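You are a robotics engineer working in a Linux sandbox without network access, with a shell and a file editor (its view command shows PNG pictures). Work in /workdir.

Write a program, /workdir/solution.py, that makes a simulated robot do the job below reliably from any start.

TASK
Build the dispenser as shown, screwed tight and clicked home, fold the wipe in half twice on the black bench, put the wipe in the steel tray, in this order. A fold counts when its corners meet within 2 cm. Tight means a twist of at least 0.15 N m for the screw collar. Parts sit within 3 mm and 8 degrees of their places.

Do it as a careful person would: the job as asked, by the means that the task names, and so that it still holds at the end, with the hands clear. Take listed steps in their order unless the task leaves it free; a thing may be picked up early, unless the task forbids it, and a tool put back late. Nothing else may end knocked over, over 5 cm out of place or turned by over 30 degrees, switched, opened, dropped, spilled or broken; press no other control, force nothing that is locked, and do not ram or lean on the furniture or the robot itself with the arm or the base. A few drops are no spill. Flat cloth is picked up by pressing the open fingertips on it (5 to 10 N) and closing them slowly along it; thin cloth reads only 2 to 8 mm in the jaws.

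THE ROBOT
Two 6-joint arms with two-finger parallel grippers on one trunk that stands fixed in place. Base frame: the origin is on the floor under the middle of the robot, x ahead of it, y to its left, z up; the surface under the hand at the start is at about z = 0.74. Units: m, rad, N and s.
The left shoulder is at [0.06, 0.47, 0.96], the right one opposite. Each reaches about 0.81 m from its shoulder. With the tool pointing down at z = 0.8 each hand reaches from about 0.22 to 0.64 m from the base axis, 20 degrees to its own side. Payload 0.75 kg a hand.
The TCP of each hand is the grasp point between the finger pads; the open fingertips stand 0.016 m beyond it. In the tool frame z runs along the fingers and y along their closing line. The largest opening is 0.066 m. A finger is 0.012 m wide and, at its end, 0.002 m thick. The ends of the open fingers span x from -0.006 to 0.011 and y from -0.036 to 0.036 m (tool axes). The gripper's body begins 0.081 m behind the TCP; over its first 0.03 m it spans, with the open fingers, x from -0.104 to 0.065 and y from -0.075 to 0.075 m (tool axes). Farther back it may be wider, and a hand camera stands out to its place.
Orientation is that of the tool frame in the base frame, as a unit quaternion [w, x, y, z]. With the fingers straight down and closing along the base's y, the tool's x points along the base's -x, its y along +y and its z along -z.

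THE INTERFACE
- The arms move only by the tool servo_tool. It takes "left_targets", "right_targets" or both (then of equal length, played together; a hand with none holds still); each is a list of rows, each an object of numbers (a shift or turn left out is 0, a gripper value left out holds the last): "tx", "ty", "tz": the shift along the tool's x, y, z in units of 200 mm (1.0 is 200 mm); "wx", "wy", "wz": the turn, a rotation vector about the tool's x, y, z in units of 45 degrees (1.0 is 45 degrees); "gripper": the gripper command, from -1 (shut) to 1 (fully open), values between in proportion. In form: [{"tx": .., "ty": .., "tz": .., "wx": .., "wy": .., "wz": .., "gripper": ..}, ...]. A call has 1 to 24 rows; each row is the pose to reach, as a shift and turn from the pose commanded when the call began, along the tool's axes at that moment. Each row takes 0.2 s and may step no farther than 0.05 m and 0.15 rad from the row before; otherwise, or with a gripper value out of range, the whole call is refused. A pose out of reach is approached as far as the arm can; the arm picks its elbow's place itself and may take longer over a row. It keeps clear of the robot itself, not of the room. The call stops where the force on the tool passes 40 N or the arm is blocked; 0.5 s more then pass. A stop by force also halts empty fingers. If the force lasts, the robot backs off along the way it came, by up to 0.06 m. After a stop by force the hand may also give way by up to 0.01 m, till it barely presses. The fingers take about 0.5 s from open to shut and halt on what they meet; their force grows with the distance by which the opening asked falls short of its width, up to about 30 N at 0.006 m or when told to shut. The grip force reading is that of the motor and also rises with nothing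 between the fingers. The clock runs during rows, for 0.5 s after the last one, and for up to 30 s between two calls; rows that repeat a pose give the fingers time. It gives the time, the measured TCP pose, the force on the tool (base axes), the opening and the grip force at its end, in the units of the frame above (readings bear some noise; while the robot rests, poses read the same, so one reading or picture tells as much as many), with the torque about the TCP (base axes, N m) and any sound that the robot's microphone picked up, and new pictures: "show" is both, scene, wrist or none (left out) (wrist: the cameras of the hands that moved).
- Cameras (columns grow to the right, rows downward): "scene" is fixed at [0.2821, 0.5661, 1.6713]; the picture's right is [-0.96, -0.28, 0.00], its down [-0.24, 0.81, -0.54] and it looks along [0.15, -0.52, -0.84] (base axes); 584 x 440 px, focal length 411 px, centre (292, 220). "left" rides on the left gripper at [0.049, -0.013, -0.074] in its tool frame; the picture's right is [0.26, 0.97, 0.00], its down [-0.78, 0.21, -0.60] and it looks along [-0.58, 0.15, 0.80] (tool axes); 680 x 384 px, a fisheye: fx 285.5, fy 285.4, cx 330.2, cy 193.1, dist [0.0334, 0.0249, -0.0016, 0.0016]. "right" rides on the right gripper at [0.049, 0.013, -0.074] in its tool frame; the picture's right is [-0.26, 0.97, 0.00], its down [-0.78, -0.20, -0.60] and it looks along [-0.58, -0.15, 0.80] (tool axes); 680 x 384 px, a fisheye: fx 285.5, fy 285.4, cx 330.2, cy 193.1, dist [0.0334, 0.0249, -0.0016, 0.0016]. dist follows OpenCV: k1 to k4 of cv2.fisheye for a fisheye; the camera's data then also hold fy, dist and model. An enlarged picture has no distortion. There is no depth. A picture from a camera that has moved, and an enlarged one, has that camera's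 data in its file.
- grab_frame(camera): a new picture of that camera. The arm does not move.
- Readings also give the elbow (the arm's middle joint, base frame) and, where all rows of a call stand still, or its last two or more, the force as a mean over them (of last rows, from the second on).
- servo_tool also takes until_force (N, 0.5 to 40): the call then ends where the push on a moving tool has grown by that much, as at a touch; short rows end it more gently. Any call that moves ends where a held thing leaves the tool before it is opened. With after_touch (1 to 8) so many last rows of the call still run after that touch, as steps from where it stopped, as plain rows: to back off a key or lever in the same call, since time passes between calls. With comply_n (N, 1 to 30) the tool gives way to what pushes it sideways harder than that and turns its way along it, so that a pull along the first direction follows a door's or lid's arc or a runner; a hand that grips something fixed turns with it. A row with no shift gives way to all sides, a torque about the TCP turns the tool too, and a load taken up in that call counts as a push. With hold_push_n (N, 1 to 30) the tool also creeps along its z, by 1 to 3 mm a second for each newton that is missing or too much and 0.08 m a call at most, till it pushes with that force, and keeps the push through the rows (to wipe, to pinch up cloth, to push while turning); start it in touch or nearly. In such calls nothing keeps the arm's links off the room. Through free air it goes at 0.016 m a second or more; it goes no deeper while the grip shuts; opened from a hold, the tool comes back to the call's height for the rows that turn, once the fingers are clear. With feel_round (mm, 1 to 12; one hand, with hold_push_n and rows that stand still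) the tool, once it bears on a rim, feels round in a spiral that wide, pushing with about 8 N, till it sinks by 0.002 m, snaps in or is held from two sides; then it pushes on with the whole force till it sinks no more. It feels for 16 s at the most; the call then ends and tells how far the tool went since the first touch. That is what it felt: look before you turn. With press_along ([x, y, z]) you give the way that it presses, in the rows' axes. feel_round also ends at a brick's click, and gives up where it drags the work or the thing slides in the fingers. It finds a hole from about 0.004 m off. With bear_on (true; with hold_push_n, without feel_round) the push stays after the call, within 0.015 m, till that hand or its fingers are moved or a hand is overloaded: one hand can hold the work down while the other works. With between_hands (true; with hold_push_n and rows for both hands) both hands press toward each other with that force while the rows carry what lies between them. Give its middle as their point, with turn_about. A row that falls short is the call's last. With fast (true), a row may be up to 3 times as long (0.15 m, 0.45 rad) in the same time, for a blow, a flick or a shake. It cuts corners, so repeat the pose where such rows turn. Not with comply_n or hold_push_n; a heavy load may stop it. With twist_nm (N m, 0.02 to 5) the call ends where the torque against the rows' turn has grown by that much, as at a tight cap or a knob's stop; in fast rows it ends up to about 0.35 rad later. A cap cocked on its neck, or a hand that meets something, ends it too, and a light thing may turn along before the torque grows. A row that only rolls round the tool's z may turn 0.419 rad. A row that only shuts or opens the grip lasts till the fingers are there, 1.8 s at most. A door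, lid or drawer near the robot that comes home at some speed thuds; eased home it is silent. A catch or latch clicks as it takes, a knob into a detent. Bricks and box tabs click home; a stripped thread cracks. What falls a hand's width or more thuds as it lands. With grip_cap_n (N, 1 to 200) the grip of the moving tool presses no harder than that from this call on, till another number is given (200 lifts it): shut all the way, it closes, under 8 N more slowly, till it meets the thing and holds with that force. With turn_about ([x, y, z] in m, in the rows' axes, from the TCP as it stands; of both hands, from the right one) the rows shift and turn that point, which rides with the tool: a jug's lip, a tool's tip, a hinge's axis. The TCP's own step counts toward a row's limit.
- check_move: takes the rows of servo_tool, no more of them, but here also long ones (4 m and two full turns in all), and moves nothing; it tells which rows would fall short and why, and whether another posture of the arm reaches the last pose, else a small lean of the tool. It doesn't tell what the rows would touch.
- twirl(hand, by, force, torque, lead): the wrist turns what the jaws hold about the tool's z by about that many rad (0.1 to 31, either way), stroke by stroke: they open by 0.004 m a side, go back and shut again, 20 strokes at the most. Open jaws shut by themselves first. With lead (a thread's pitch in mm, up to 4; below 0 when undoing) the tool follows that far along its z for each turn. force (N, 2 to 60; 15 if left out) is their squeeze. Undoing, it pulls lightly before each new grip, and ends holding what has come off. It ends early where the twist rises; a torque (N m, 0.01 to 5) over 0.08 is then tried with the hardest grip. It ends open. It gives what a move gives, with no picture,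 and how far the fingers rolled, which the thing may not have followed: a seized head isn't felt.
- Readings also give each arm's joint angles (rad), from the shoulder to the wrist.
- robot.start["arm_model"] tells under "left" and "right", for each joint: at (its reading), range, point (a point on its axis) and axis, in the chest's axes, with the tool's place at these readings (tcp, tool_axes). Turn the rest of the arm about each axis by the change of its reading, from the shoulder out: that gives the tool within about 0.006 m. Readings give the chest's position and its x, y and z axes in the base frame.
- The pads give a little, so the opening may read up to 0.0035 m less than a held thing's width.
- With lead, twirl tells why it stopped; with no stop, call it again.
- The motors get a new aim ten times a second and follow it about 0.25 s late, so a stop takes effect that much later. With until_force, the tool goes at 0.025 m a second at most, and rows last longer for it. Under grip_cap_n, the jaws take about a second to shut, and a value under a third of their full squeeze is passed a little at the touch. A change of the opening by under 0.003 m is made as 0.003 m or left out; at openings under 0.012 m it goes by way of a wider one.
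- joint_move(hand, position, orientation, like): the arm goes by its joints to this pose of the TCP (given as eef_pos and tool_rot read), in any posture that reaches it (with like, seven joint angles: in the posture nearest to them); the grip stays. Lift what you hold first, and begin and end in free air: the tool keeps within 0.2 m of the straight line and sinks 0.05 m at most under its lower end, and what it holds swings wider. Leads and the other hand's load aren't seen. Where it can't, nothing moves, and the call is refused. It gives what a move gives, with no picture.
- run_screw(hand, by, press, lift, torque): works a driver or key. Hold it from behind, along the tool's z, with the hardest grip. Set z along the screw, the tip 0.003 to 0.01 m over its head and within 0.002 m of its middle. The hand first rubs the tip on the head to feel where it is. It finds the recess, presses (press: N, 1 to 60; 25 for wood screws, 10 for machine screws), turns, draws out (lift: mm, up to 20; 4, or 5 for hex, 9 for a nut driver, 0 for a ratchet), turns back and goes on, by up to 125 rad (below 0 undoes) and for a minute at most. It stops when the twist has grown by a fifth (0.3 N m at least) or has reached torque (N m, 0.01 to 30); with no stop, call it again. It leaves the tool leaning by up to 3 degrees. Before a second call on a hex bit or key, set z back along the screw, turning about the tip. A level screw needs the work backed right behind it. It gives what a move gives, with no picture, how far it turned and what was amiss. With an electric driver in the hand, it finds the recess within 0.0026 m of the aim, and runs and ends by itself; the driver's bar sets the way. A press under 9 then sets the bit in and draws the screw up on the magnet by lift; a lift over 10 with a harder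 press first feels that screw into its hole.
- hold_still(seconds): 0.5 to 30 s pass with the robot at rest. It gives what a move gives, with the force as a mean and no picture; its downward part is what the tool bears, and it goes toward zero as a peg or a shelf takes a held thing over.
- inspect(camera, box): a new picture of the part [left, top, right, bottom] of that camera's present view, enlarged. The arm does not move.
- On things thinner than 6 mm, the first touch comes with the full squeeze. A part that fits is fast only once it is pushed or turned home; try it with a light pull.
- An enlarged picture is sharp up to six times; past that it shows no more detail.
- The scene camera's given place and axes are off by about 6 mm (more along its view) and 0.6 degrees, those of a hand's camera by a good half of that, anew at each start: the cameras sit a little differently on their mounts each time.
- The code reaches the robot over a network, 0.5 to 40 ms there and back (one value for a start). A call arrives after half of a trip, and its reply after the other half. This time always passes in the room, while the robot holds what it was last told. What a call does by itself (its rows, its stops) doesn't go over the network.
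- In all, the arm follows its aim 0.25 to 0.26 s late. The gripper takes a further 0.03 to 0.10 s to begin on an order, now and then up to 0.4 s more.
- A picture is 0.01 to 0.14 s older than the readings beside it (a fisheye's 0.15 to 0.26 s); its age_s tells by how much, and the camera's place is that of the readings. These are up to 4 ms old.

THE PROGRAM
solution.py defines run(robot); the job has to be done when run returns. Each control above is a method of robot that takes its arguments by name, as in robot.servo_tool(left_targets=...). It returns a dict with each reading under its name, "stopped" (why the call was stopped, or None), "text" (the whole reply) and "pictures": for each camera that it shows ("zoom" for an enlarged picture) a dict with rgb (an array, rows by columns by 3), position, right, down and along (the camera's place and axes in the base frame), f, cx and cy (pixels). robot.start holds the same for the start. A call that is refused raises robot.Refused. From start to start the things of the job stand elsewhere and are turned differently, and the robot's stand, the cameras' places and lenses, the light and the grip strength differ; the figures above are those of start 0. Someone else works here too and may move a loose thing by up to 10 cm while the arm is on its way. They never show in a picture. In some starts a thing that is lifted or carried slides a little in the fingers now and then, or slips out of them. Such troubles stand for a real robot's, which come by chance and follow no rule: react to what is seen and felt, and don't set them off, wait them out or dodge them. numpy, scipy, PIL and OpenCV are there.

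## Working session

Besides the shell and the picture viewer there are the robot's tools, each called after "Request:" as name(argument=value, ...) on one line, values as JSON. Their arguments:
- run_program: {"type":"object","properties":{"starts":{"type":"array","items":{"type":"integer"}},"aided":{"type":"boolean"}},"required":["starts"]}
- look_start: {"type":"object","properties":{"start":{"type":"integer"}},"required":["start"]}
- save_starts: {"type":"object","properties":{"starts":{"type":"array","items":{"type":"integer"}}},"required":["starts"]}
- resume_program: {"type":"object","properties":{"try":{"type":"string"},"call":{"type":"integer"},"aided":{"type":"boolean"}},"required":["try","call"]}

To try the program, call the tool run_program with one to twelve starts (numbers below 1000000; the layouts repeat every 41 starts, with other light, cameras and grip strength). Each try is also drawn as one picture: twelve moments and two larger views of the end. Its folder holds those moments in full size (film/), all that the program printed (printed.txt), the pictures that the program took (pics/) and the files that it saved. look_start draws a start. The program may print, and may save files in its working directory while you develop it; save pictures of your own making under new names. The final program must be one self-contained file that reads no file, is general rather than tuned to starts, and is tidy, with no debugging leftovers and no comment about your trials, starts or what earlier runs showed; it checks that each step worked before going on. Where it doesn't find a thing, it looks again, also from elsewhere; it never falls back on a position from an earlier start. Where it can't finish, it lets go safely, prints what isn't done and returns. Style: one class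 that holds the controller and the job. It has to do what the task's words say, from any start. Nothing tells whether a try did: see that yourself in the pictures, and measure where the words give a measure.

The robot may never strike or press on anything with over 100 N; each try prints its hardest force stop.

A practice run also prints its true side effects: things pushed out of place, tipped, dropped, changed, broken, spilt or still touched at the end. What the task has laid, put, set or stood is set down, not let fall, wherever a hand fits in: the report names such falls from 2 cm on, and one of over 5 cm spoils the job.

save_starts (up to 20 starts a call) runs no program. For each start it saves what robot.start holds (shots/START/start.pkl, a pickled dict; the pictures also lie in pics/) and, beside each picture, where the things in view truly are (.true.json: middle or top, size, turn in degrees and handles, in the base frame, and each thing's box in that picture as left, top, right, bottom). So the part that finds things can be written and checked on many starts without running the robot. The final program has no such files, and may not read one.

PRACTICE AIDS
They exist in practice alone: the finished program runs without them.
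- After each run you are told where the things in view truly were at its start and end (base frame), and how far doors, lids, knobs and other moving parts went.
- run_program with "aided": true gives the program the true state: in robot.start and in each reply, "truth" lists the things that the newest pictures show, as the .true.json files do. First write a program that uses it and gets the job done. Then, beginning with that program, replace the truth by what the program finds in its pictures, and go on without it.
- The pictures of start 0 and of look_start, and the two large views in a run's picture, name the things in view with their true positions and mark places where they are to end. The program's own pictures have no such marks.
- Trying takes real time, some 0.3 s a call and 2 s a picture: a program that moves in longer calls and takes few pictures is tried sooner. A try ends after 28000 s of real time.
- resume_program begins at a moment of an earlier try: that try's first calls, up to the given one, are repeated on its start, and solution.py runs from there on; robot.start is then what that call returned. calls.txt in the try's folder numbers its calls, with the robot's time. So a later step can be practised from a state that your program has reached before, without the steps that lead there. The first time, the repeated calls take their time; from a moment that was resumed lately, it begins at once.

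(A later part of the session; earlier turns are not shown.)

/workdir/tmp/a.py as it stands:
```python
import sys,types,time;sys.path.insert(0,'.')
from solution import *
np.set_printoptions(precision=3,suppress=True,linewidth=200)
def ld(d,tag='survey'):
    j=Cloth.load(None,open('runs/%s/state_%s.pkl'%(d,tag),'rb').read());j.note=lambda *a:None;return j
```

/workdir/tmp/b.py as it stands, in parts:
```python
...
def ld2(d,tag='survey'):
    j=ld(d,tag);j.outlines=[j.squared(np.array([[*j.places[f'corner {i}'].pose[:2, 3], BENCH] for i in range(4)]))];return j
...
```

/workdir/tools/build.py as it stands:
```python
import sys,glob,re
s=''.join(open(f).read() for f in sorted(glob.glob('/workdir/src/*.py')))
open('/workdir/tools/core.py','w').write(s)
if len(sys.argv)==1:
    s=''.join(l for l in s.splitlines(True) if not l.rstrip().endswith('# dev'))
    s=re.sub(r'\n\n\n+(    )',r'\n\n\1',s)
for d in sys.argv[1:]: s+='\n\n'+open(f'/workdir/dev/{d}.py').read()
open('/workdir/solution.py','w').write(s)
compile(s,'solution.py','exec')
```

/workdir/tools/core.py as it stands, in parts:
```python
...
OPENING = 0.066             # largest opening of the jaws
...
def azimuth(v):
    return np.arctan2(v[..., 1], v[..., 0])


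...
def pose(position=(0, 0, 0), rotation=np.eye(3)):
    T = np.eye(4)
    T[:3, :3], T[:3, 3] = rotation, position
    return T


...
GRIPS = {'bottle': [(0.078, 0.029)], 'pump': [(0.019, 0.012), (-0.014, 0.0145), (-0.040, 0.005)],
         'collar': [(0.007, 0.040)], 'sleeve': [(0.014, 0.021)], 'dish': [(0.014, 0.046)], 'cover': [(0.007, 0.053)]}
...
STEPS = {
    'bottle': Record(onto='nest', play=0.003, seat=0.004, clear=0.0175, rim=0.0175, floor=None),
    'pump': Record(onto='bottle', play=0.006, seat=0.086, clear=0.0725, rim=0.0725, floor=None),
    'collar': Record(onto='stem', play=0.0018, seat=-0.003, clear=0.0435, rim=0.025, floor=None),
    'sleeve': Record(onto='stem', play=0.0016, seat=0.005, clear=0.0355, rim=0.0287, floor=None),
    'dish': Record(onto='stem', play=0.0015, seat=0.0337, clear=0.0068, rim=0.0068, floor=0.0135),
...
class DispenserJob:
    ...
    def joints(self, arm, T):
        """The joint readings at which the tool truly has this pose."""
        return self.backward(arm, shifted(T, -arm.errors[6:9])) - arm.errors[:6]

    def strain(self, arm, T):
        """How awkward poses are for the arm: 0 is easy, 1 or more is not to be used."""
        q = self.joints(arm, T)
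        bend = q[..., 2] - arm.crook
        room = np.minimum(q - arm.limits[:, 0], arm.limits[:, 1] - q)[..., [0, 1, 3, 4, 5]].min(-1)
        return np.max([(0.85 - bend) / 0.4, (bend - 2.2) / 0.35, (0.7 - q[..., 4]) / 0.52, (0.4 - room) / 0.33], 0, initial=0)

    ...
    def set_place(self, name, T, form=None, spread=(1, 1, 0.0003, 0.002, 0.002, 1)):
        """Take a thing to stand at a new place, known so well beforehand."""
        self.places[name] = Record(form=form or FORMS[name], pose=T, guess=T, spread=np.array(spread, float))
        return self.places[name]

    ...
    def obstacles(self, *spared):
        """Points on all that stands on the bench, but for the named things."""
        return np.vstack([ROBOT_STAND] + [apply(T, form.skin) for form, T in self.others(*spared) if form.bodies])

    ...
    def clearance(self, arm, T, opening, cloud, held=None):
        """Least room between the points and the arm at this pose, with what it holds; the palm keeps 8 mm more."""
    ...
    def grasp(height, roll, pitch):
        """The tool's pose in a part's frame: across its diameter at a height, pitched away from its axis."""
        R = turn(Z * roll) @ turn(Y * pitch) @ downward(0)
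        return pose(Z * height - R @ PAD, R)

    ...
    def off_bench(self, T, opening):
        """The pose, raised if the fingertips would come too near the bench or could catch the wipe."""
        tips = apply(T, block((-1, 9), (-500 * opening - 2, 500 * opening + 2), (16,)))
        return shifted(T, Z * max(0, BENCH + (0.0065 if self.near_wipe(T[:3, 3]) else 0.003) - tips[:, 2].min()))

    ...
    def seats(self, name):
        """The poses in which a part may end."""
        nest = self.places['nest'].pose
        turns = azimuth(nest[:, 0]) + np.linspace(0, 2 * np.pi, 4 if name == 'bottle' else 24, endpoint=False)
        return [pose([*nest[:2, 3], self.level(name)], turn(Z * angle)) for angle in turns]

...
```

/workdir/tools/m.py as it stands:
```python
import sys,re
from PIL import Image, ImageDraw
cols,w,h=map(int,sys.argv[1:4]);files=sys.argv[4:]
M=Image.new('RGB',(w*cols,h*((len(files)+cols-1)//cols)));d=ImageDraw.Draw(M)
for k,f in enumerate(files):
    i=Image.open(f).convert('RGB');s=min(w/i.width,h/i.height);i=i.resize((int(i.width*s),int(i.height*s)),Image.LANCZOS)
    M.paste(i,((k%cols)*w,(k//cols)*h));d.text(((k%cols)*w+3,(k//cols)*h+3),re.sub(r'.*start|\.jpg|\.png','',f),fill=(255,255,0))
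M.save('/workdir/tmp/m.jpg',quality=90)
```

```bash
cd /workdir; python tools/build.py util cloth_util spy2 full1; cat > tmp/far.py <<'E'
from b import *
j=ld2('043_start20');arm=j.left
print(arm.shoulder,arm.lengths,arm.crook, j.places['nest'].pose[:3,3], j.places['cover'].pose[:3,3], GRIPS['cover'])
for n in STEPS:
    if n!='cover': j.set_place(n,j.seats(n)[0])
T=j.places['cover'].pose.copy();T[:2,3]=[.755,.153];j.set_place('cover',T)
cloud=j.obstacles('cover')
level=azimuth(T[:3,:3].T@(T[:3,3]-arm.shoulder))
h,span=GRIPS['cover'][0];op=min(OPENING,span+.015)
for pitch in range(-80,81,10):
  for roll in (0,np.pi):
    G=j.off_bench(T@j.grasp(h,level+roll,np.radians(pitch)),op)
    if G[:3,2]@(T[:3,3]-arm.shoulder)>0.3:
        print(pitch,round(roll,1),'z %.2f strain %.2f'%(G[2,2],j.strain(arm,G)),j.joints(arm,G),'room %.4f'%j.clearance(arm,G,op,cloud))
E
python tmp/far.py
```

```text
[0.06 0.47 0.96] [0.306 0.3   0.2  ] 0.19608251203707297 [0.57  0.141 0.74 ] [0.676 0.147 0.74 ] [(0.007, 0.053)]
-80 0 z -0.17 strain 1.79 [-0.419  1.411  0.726 -3.13   0.426  3.167] room -0.0445
-70 0 z -0.34 strain 1.60 [-0.419  1.349  0.722 -3.12   0.185  3.157] room -0.0278
-60 0 z -0.50 strain 1.61 [-0.419  1.354  0.589 -0.01   0.192  0.047] room -0.0104
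-50 0 z -0.64 strain 2.10 [-0.42   1.489  0.206  0.001  0.614  0.036] room -0.0043
-40 0 z -0.77 strain 2.10 [-0.42   1.445  0.206  0.002  0.833  0.035] room 0.0062
-30 0 z -0.87 strain 2.10 [-0.42   1.411  0.206  0.003  1.042  0.034] room 0.0178
-20 0 z -0.94 strain 2.10 [-0.42   1.388  0.206  0.004  1.239  0.034] room 0.0317
-10 0 z -0.98 strain 2.10 [-0.42   1.376  0.206  0.004  1.426  0.034] room 0.0251
10 3.1 z -0.98 strain 2.10 [-0.42   1.378  0.206  0.004  1.424 -3.108] room 0.0200
20 3.1 z -0.94 strain 2.10 [-0.42   1.392  0.206  0.004  1.235 -3.108] room 0.0200
30 3.1 z -0.87 strain 2.10 [-0.42   1.417  0.206  0.003  1.035 -3.107] room 0.0121
40 3.1 z -0.77 strain 2.10 [-0.42   1.453  0.206  0.002  0.825 -3.107] room 0.0000
50 3.1 z -0.64 strain 2.10 [-0.42   1.5    0.206  0.001  0.603 -3.105] room -0.0212
60 3.1 z -0.50 strain 1.60 [-0.419  1.349  0.625 -0.014  0.161 -3.091] room -0.0485
70 3.1 z -0.34 strain 1.63 [-0.419  1.359  0.728 -3.122  0.202  0.018] room -0.0744
80 3.1 z -0.17 strain 1.85 [-0.419  1.432  0.71  -3.13   0.431  0.026] room -0.0981
```

```bash
cd /workdir; p=runs/044_start104/pics; q=runs/044_start105/pics; python tools/m.py 4 480 300 $p/482_zoom.png $p/488_right.png $p/510_right.png $p/529_right.png $p/554_zoom.png $p/563_zoom.png $p/607_zoom.png $p/613_right.png $q/473_zoom.png $q/479_right.png $q/523_right.png $q/545_right.png $q/585_right.png $q/616_zoom.png $q/656_zoom.png $q/662_right.png
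```

```text
(no output)
```

View /workdir/tmp/m.jpg

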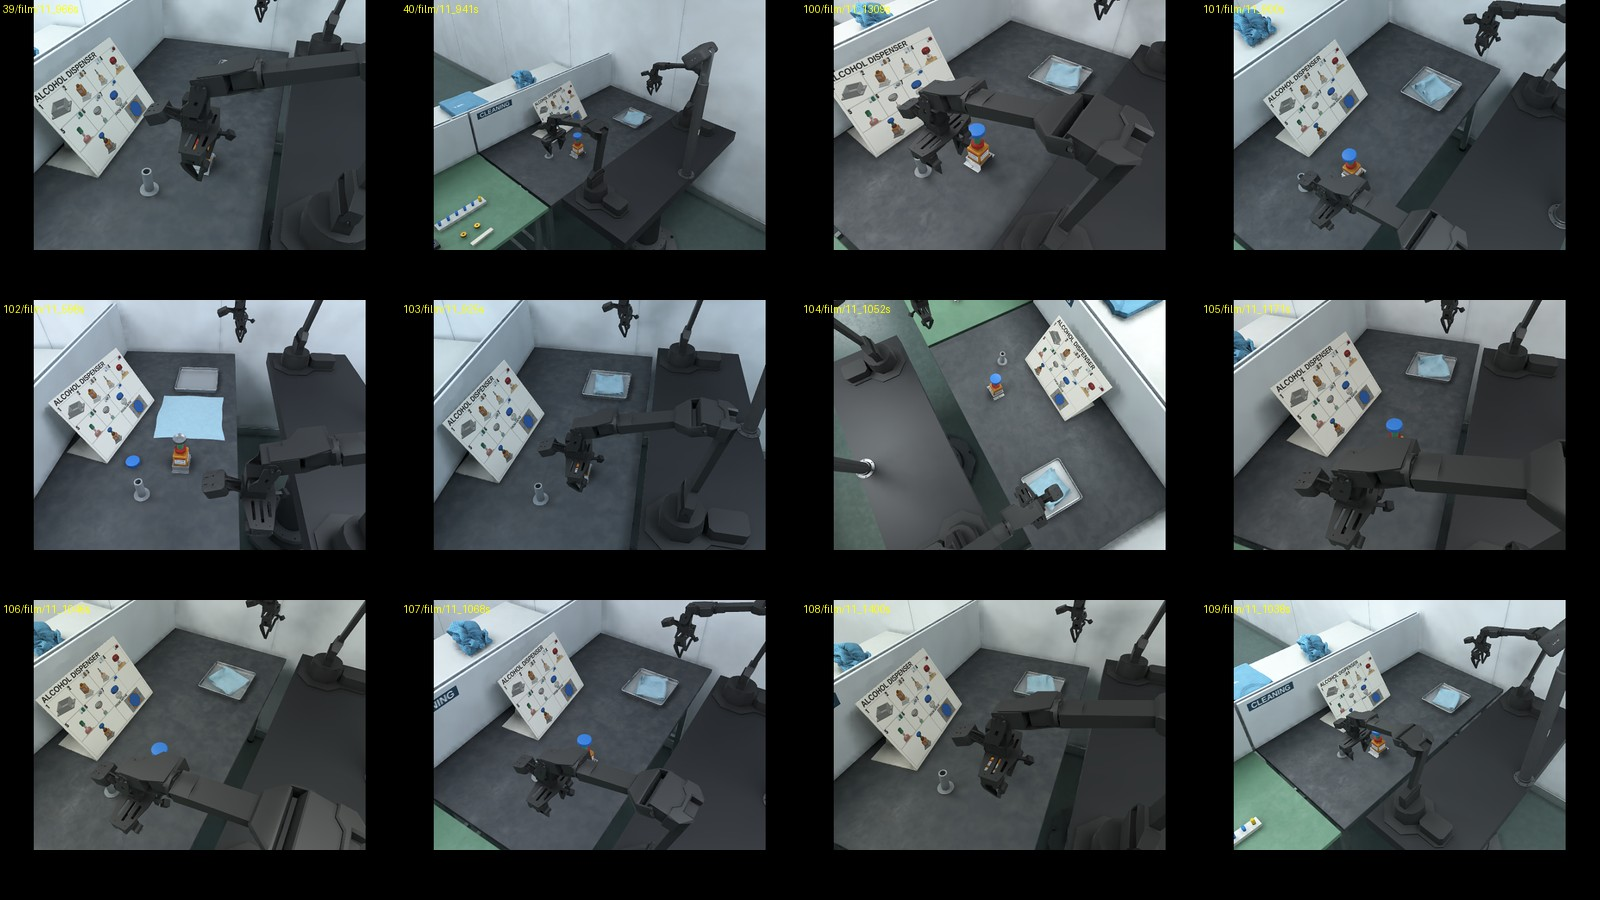

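```bash
cd /workdir; ls runs/044_start104; p=runs/044_start104/pics; q=runs/044_start105/pics; ls runs/044_start101/pics | grep png | tail -14 | tr '\n' ' '; python tools/m.py 3 640 380 $p/640_right.png $p/658_right.png $p/661_right.png $p/664_right.png $q/646_right.png $q/689_right.png $q/706_right.png $q/709_right.png $q/712_right.png; grep -h -i -A3 "corner" runs/044_start10[145]/*.txt | cut -c1-600 | head -30; sed -n 636,660p runs/044_start104/calls.txt | cut -c1-200
```

```text
calls.txt
film
film.png
pics
printed.txt
solution.py
515_right.png 518_right.png 521_right.png 526_right.png 529_right.png 532_right.png 535_right.png 538_right.png 541_right.png 545_right.png 560_right.png 563_right.png 566_right.png 572_zoom.png 
```

View /workdir/tmp/m.jpg

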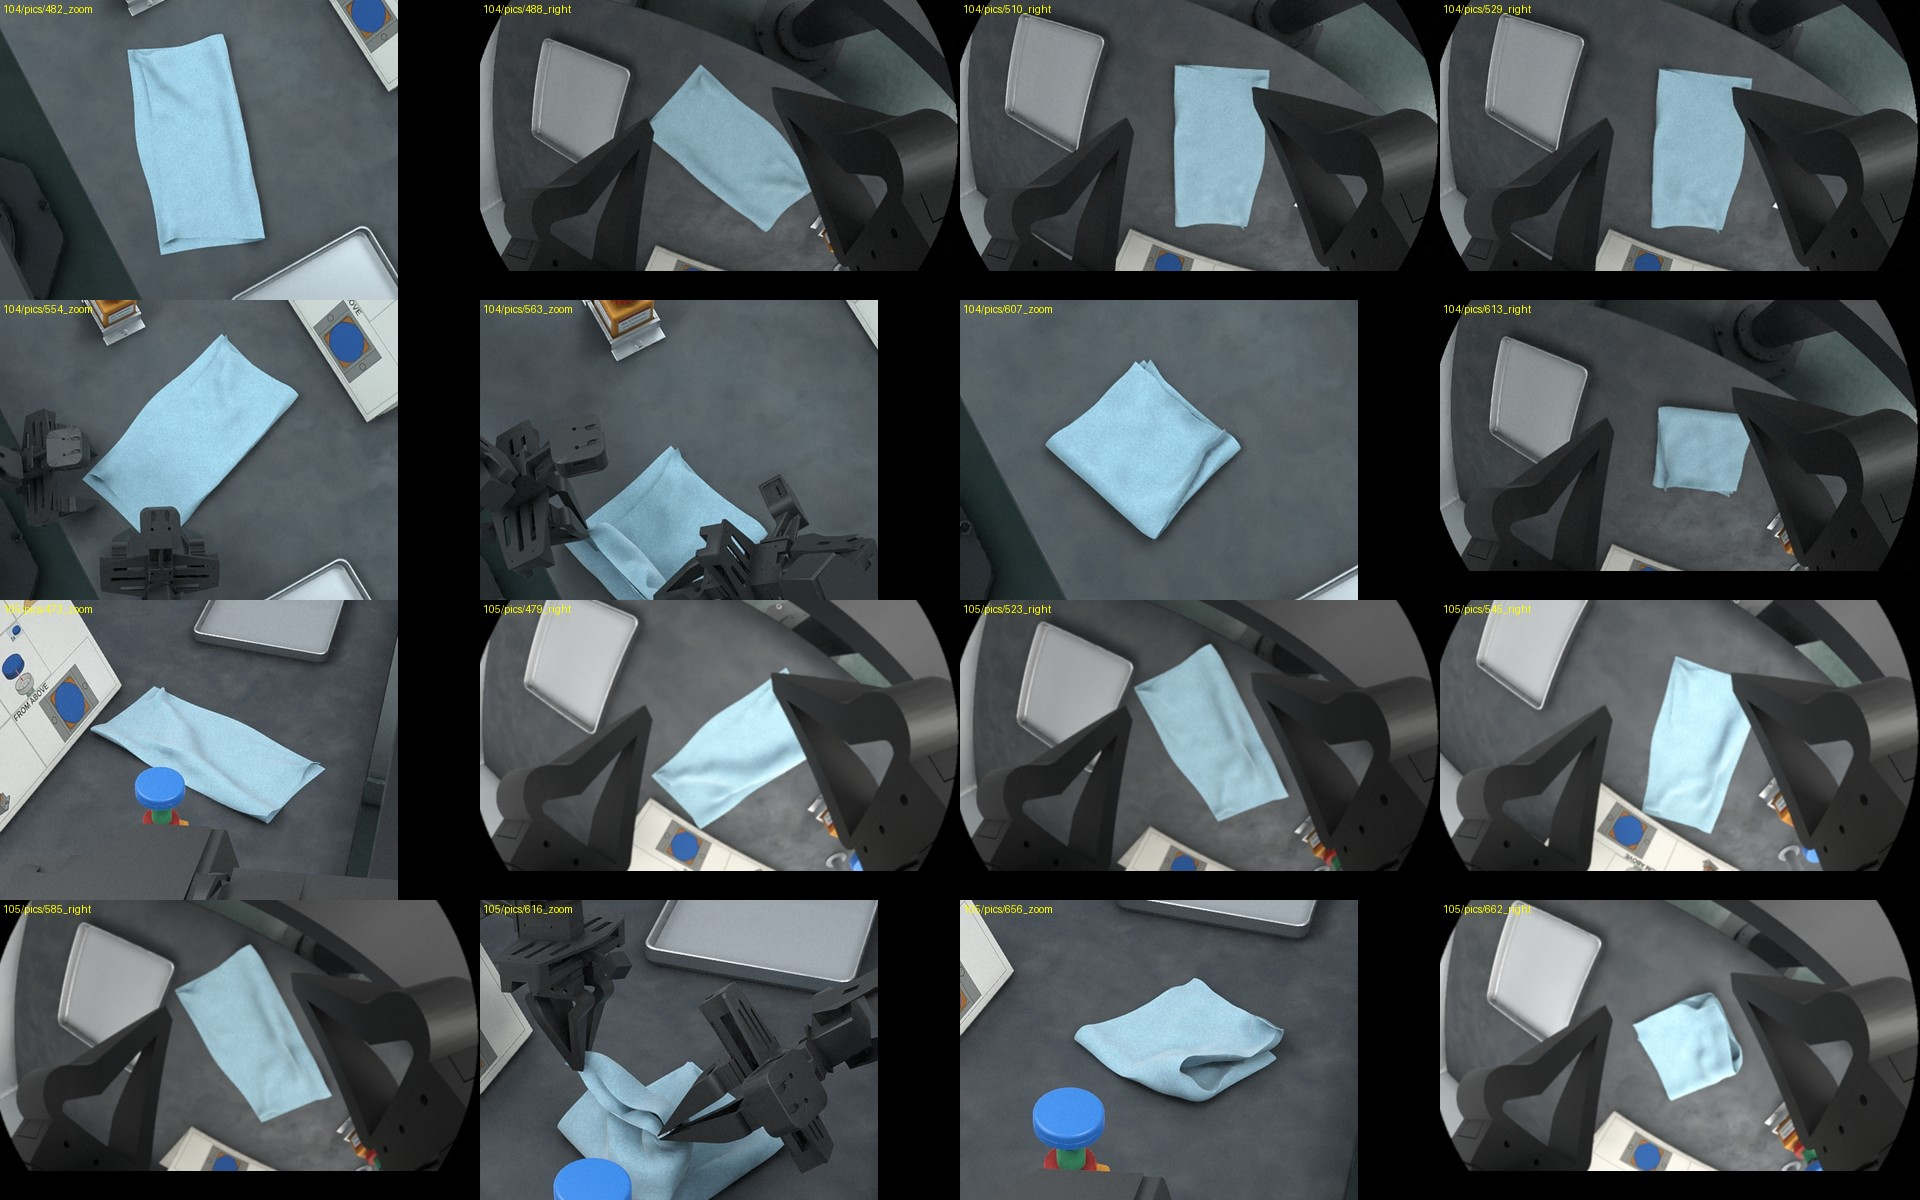

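```bash
cd /workdir; q=runs/044_start105/pics; python tools/m.py 3 660 480 $q/579_zoom.png $q/605_left.png $q/611_zoom.png $q/616_zoom.png $q/618_right.png $q/656_zoom.png; sed -n 590,660p runs/044_start105/calls.txt | cut -c1-160 | head -5; head -c 600 runs/044_start105/calls.txt; grep -n -A32 "^FIRST_FOLD" src/*.py | cut -c1-200
```

```text
590 1043.9 s servo_tool
591 1047.0 s servo_tool
592 1048.6 s servo_tool
593 1050.1 s servo_tool
594 1051.2 s hold_still
1 3.5 s servo_tool
2 5.8 s servo_tool
3 6.9 s hold_still
4 6.9 s grab_frame
5 10.1 s servo_tool
6 11.1 s hold_still
7 11.1 s grab_frame
8 13.9 s servo_tool
9 14.9 s hold_still
10 15.0 s grab_frame
11 18.9 s servo_tool
12 20.0 s hold_still
13 20.0 s grab_frame
14 22.6 s servo_tool
15 23.6 s hold_still
16 23.6 s grab_frame
17 27.4 s servo_tool
18 28.4 s hold_still
19 28.4 s grab_frame
20 31.2 s servo_tool
21 32.2 s hold_still
22 32.3 s grab_frame
23 36.6 s servo_tool
24 37.7 s hold_still
25 37.7 s grab_frame
26 40.7 s servo_tool
27 41.7 s hold_still
28 41.8 s grab_frame
29 43.9 s servo_tool
30 4src/06_parts.py:104:FIRST_FOLD = Record(
src/06_parts.py-105-    gap=0.13, opening=0.052, bite=0.012, give=0.011, firm=(0.001, 0.001), lean=0, skew=0.2,
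src/06_parts.py-106-    slack=0.018, exit=(0, 0, 0.045),
src/06_parts.py-107-    legs={'hang': ([(-0.038, 0.016, 0.325, 0.8, 0, 1)], 0.02, 0),
src/06_parts.py-108-          'land': ([(0.152, 0.016, 0.125, 0.8, 0, 1)], 0.044, 0),
src/06_parts.py-109-          'back': ([(0.152, 0.016, 0.125, 0.8, 0, 1)], 0.02, 0),
src/06_parts.py-110-          'return': ([(0.12, 0.016, 0.1, 0.6, 0, 1), (0.078, 0.016, 0.066, 0.4, 0, 1)], 0.02, 2),
src/06_parts.py-111-          'approach': ([(0.044, 0.016, 0.043, 0.1, 0, 1), (0.022, 0.016, 0.027, 0, 0, 2)], 0.012, 2),
src/06_parts.py-112-          'lay': ([(0.013, 0.016, 0.012, 0, 0, 2)], 0.012, 0)})
src/06_parts.py-113-SECOND_FOLD = Record(
src/06_parts.py-114-    gap=0.053, opening=OPENING, bite=0.015, give=0.008, firm=(0.00165, 0.001), lean=0.5, skew=0,
src/06_parts.py-115-    slack=0.024, exit=(-0.02, -0.02, 0.04),
src/06_parts.py-116-    legs={'haul': ([(0.251, 0.021, 0.115, 0, 1, 2)], 0.02, 0),
src/06_parts.py-117-          'return': ([(0.226, 0.021, 0.095, 0, 1, 2), (0.18, 0.021, 0.09, 0, 1.4, 2)], 0.02, 1),
src/06_parts.py-118-          'lay': ([(0.1, 0.023, 0.064, 0, 2.2, 2), (0.059, 0.025, 0.04, 0, 3, 2), (0.031, 0.025, 0.015, 0, 3, 2)], 0.012, 0)})
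src/06_parts.py-119-TRAY_LAYING = Record(
src/06_parts.py-120-    gap=np.inf, opening=OPENING, bite=0.012, give=0.01, firm=(0.001,), lean=0, skew=0.2,
src/06_parts.py-121-    slack=0.024, exit=(0, 0, 0.05),
src/06_parts.py-122-    legs={'lift': ([(0.19, 0.19, 0.045, 0, 0, 1)], 0.014, 0),
src/06_parts.py-123-          'lay': ([(0.11, 0.11, 0.045, 0, 0, 1), (0.05, 0.05, 0.03, 0, 0, 1), (0.015, 0.015, 0.014, 0, 0, 2)], 0.014, 0)})
src/06_parts.py-124-SPRING = (0.002, 0.0025, 0), (-0.005, -0.0025, 0)   # allowance for how each hand's corner of the first fold springs back
src/06_parts.py-125-HAULS = 0.135, 0.085            # how far the halved wipe may be drawn back as its end is turned over
src/06_parts.py-126-HEAD_ON = 15.0                  # what it costs if the arm on the open side reaches along the halved wipe, not across it
src/06_parts.py-127-SLIDING = 15.0                  # what it costs to slide the halved wipe elsewhere
src/06_parts.py-128-REACH = 0.76                    # no corner farther from a shoulder, over the bench, can be handled
```

View /workdir/tmp/m.jpg

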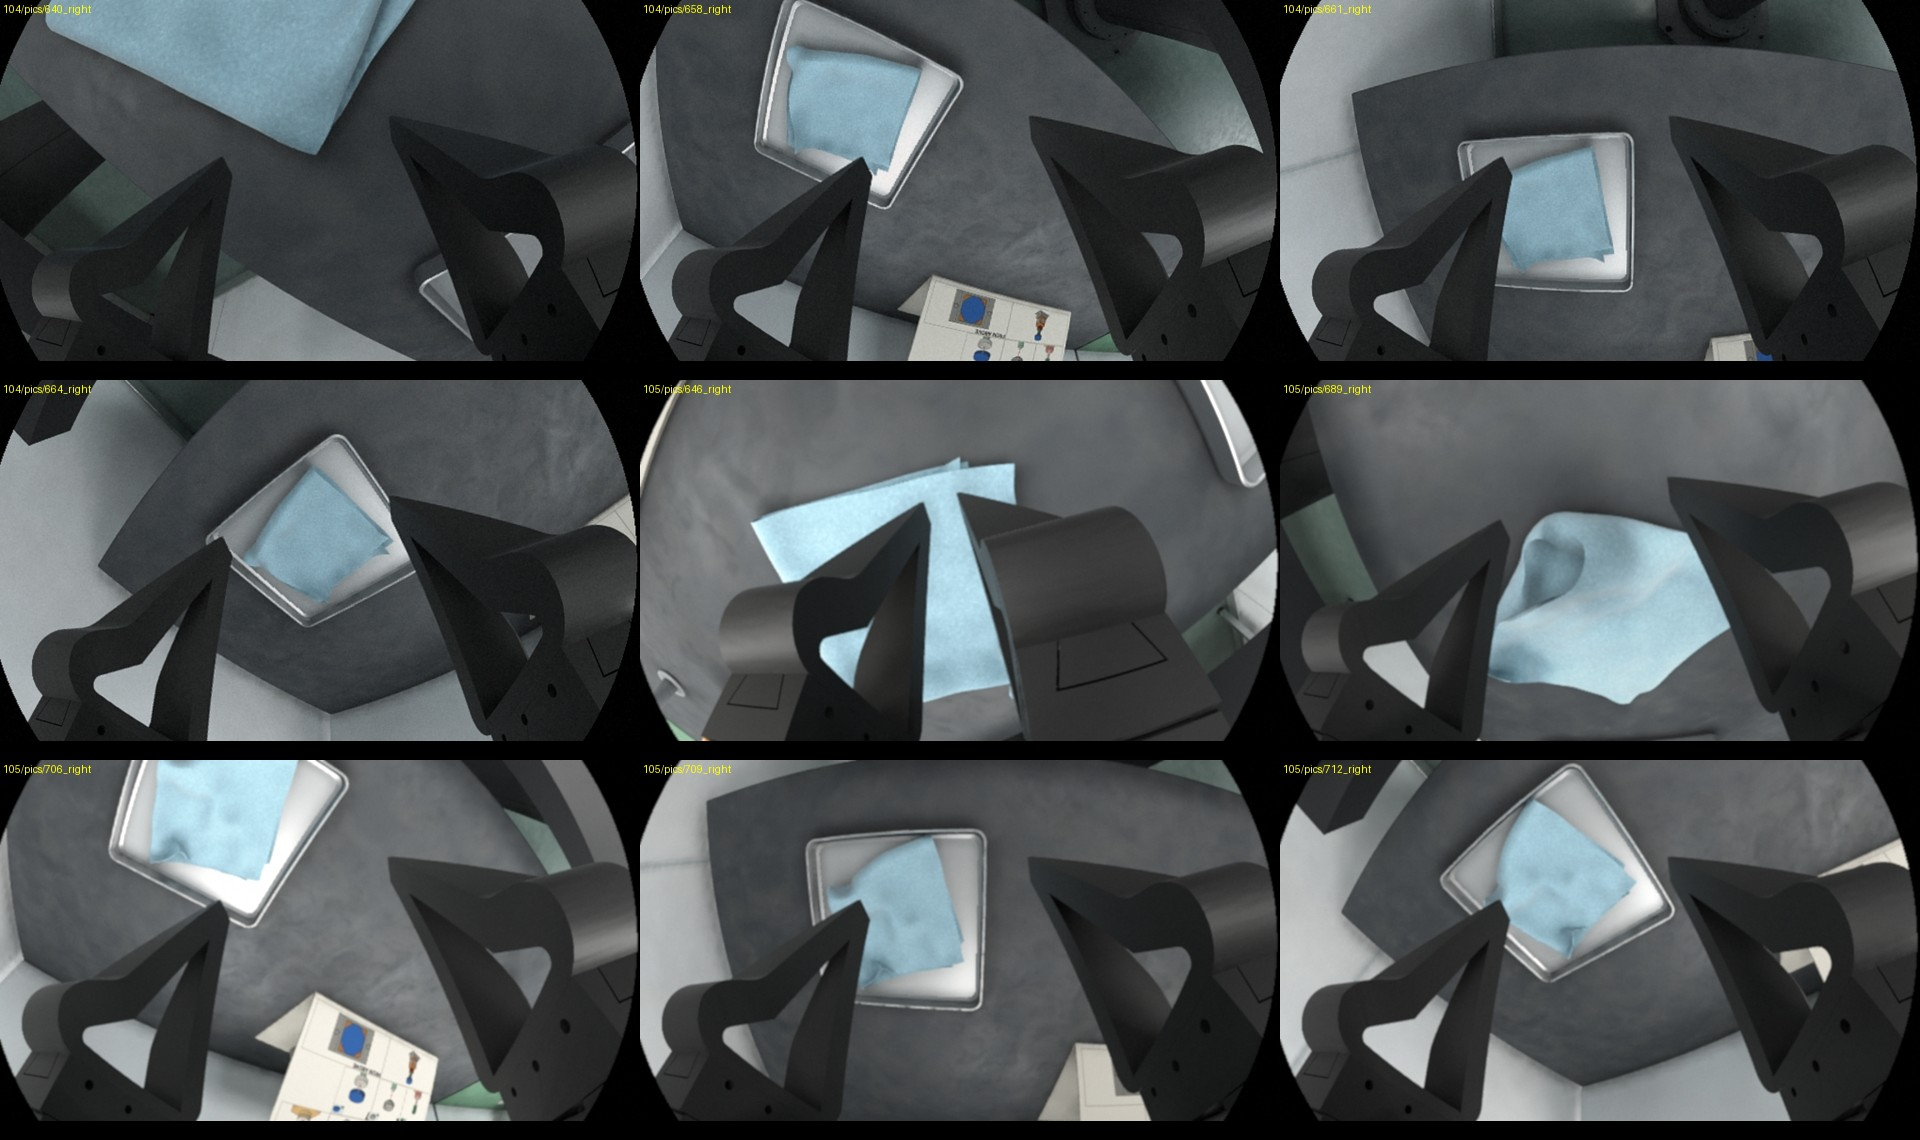

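```bash
cd /workdir; python tools/build.py; cmp solution.py tmp/final_044.py && echo same; grep -c "# dev" solution.py; grep -n -i -E "truth|open\(|pickle" solution.py | head
```

```text
same
0
```

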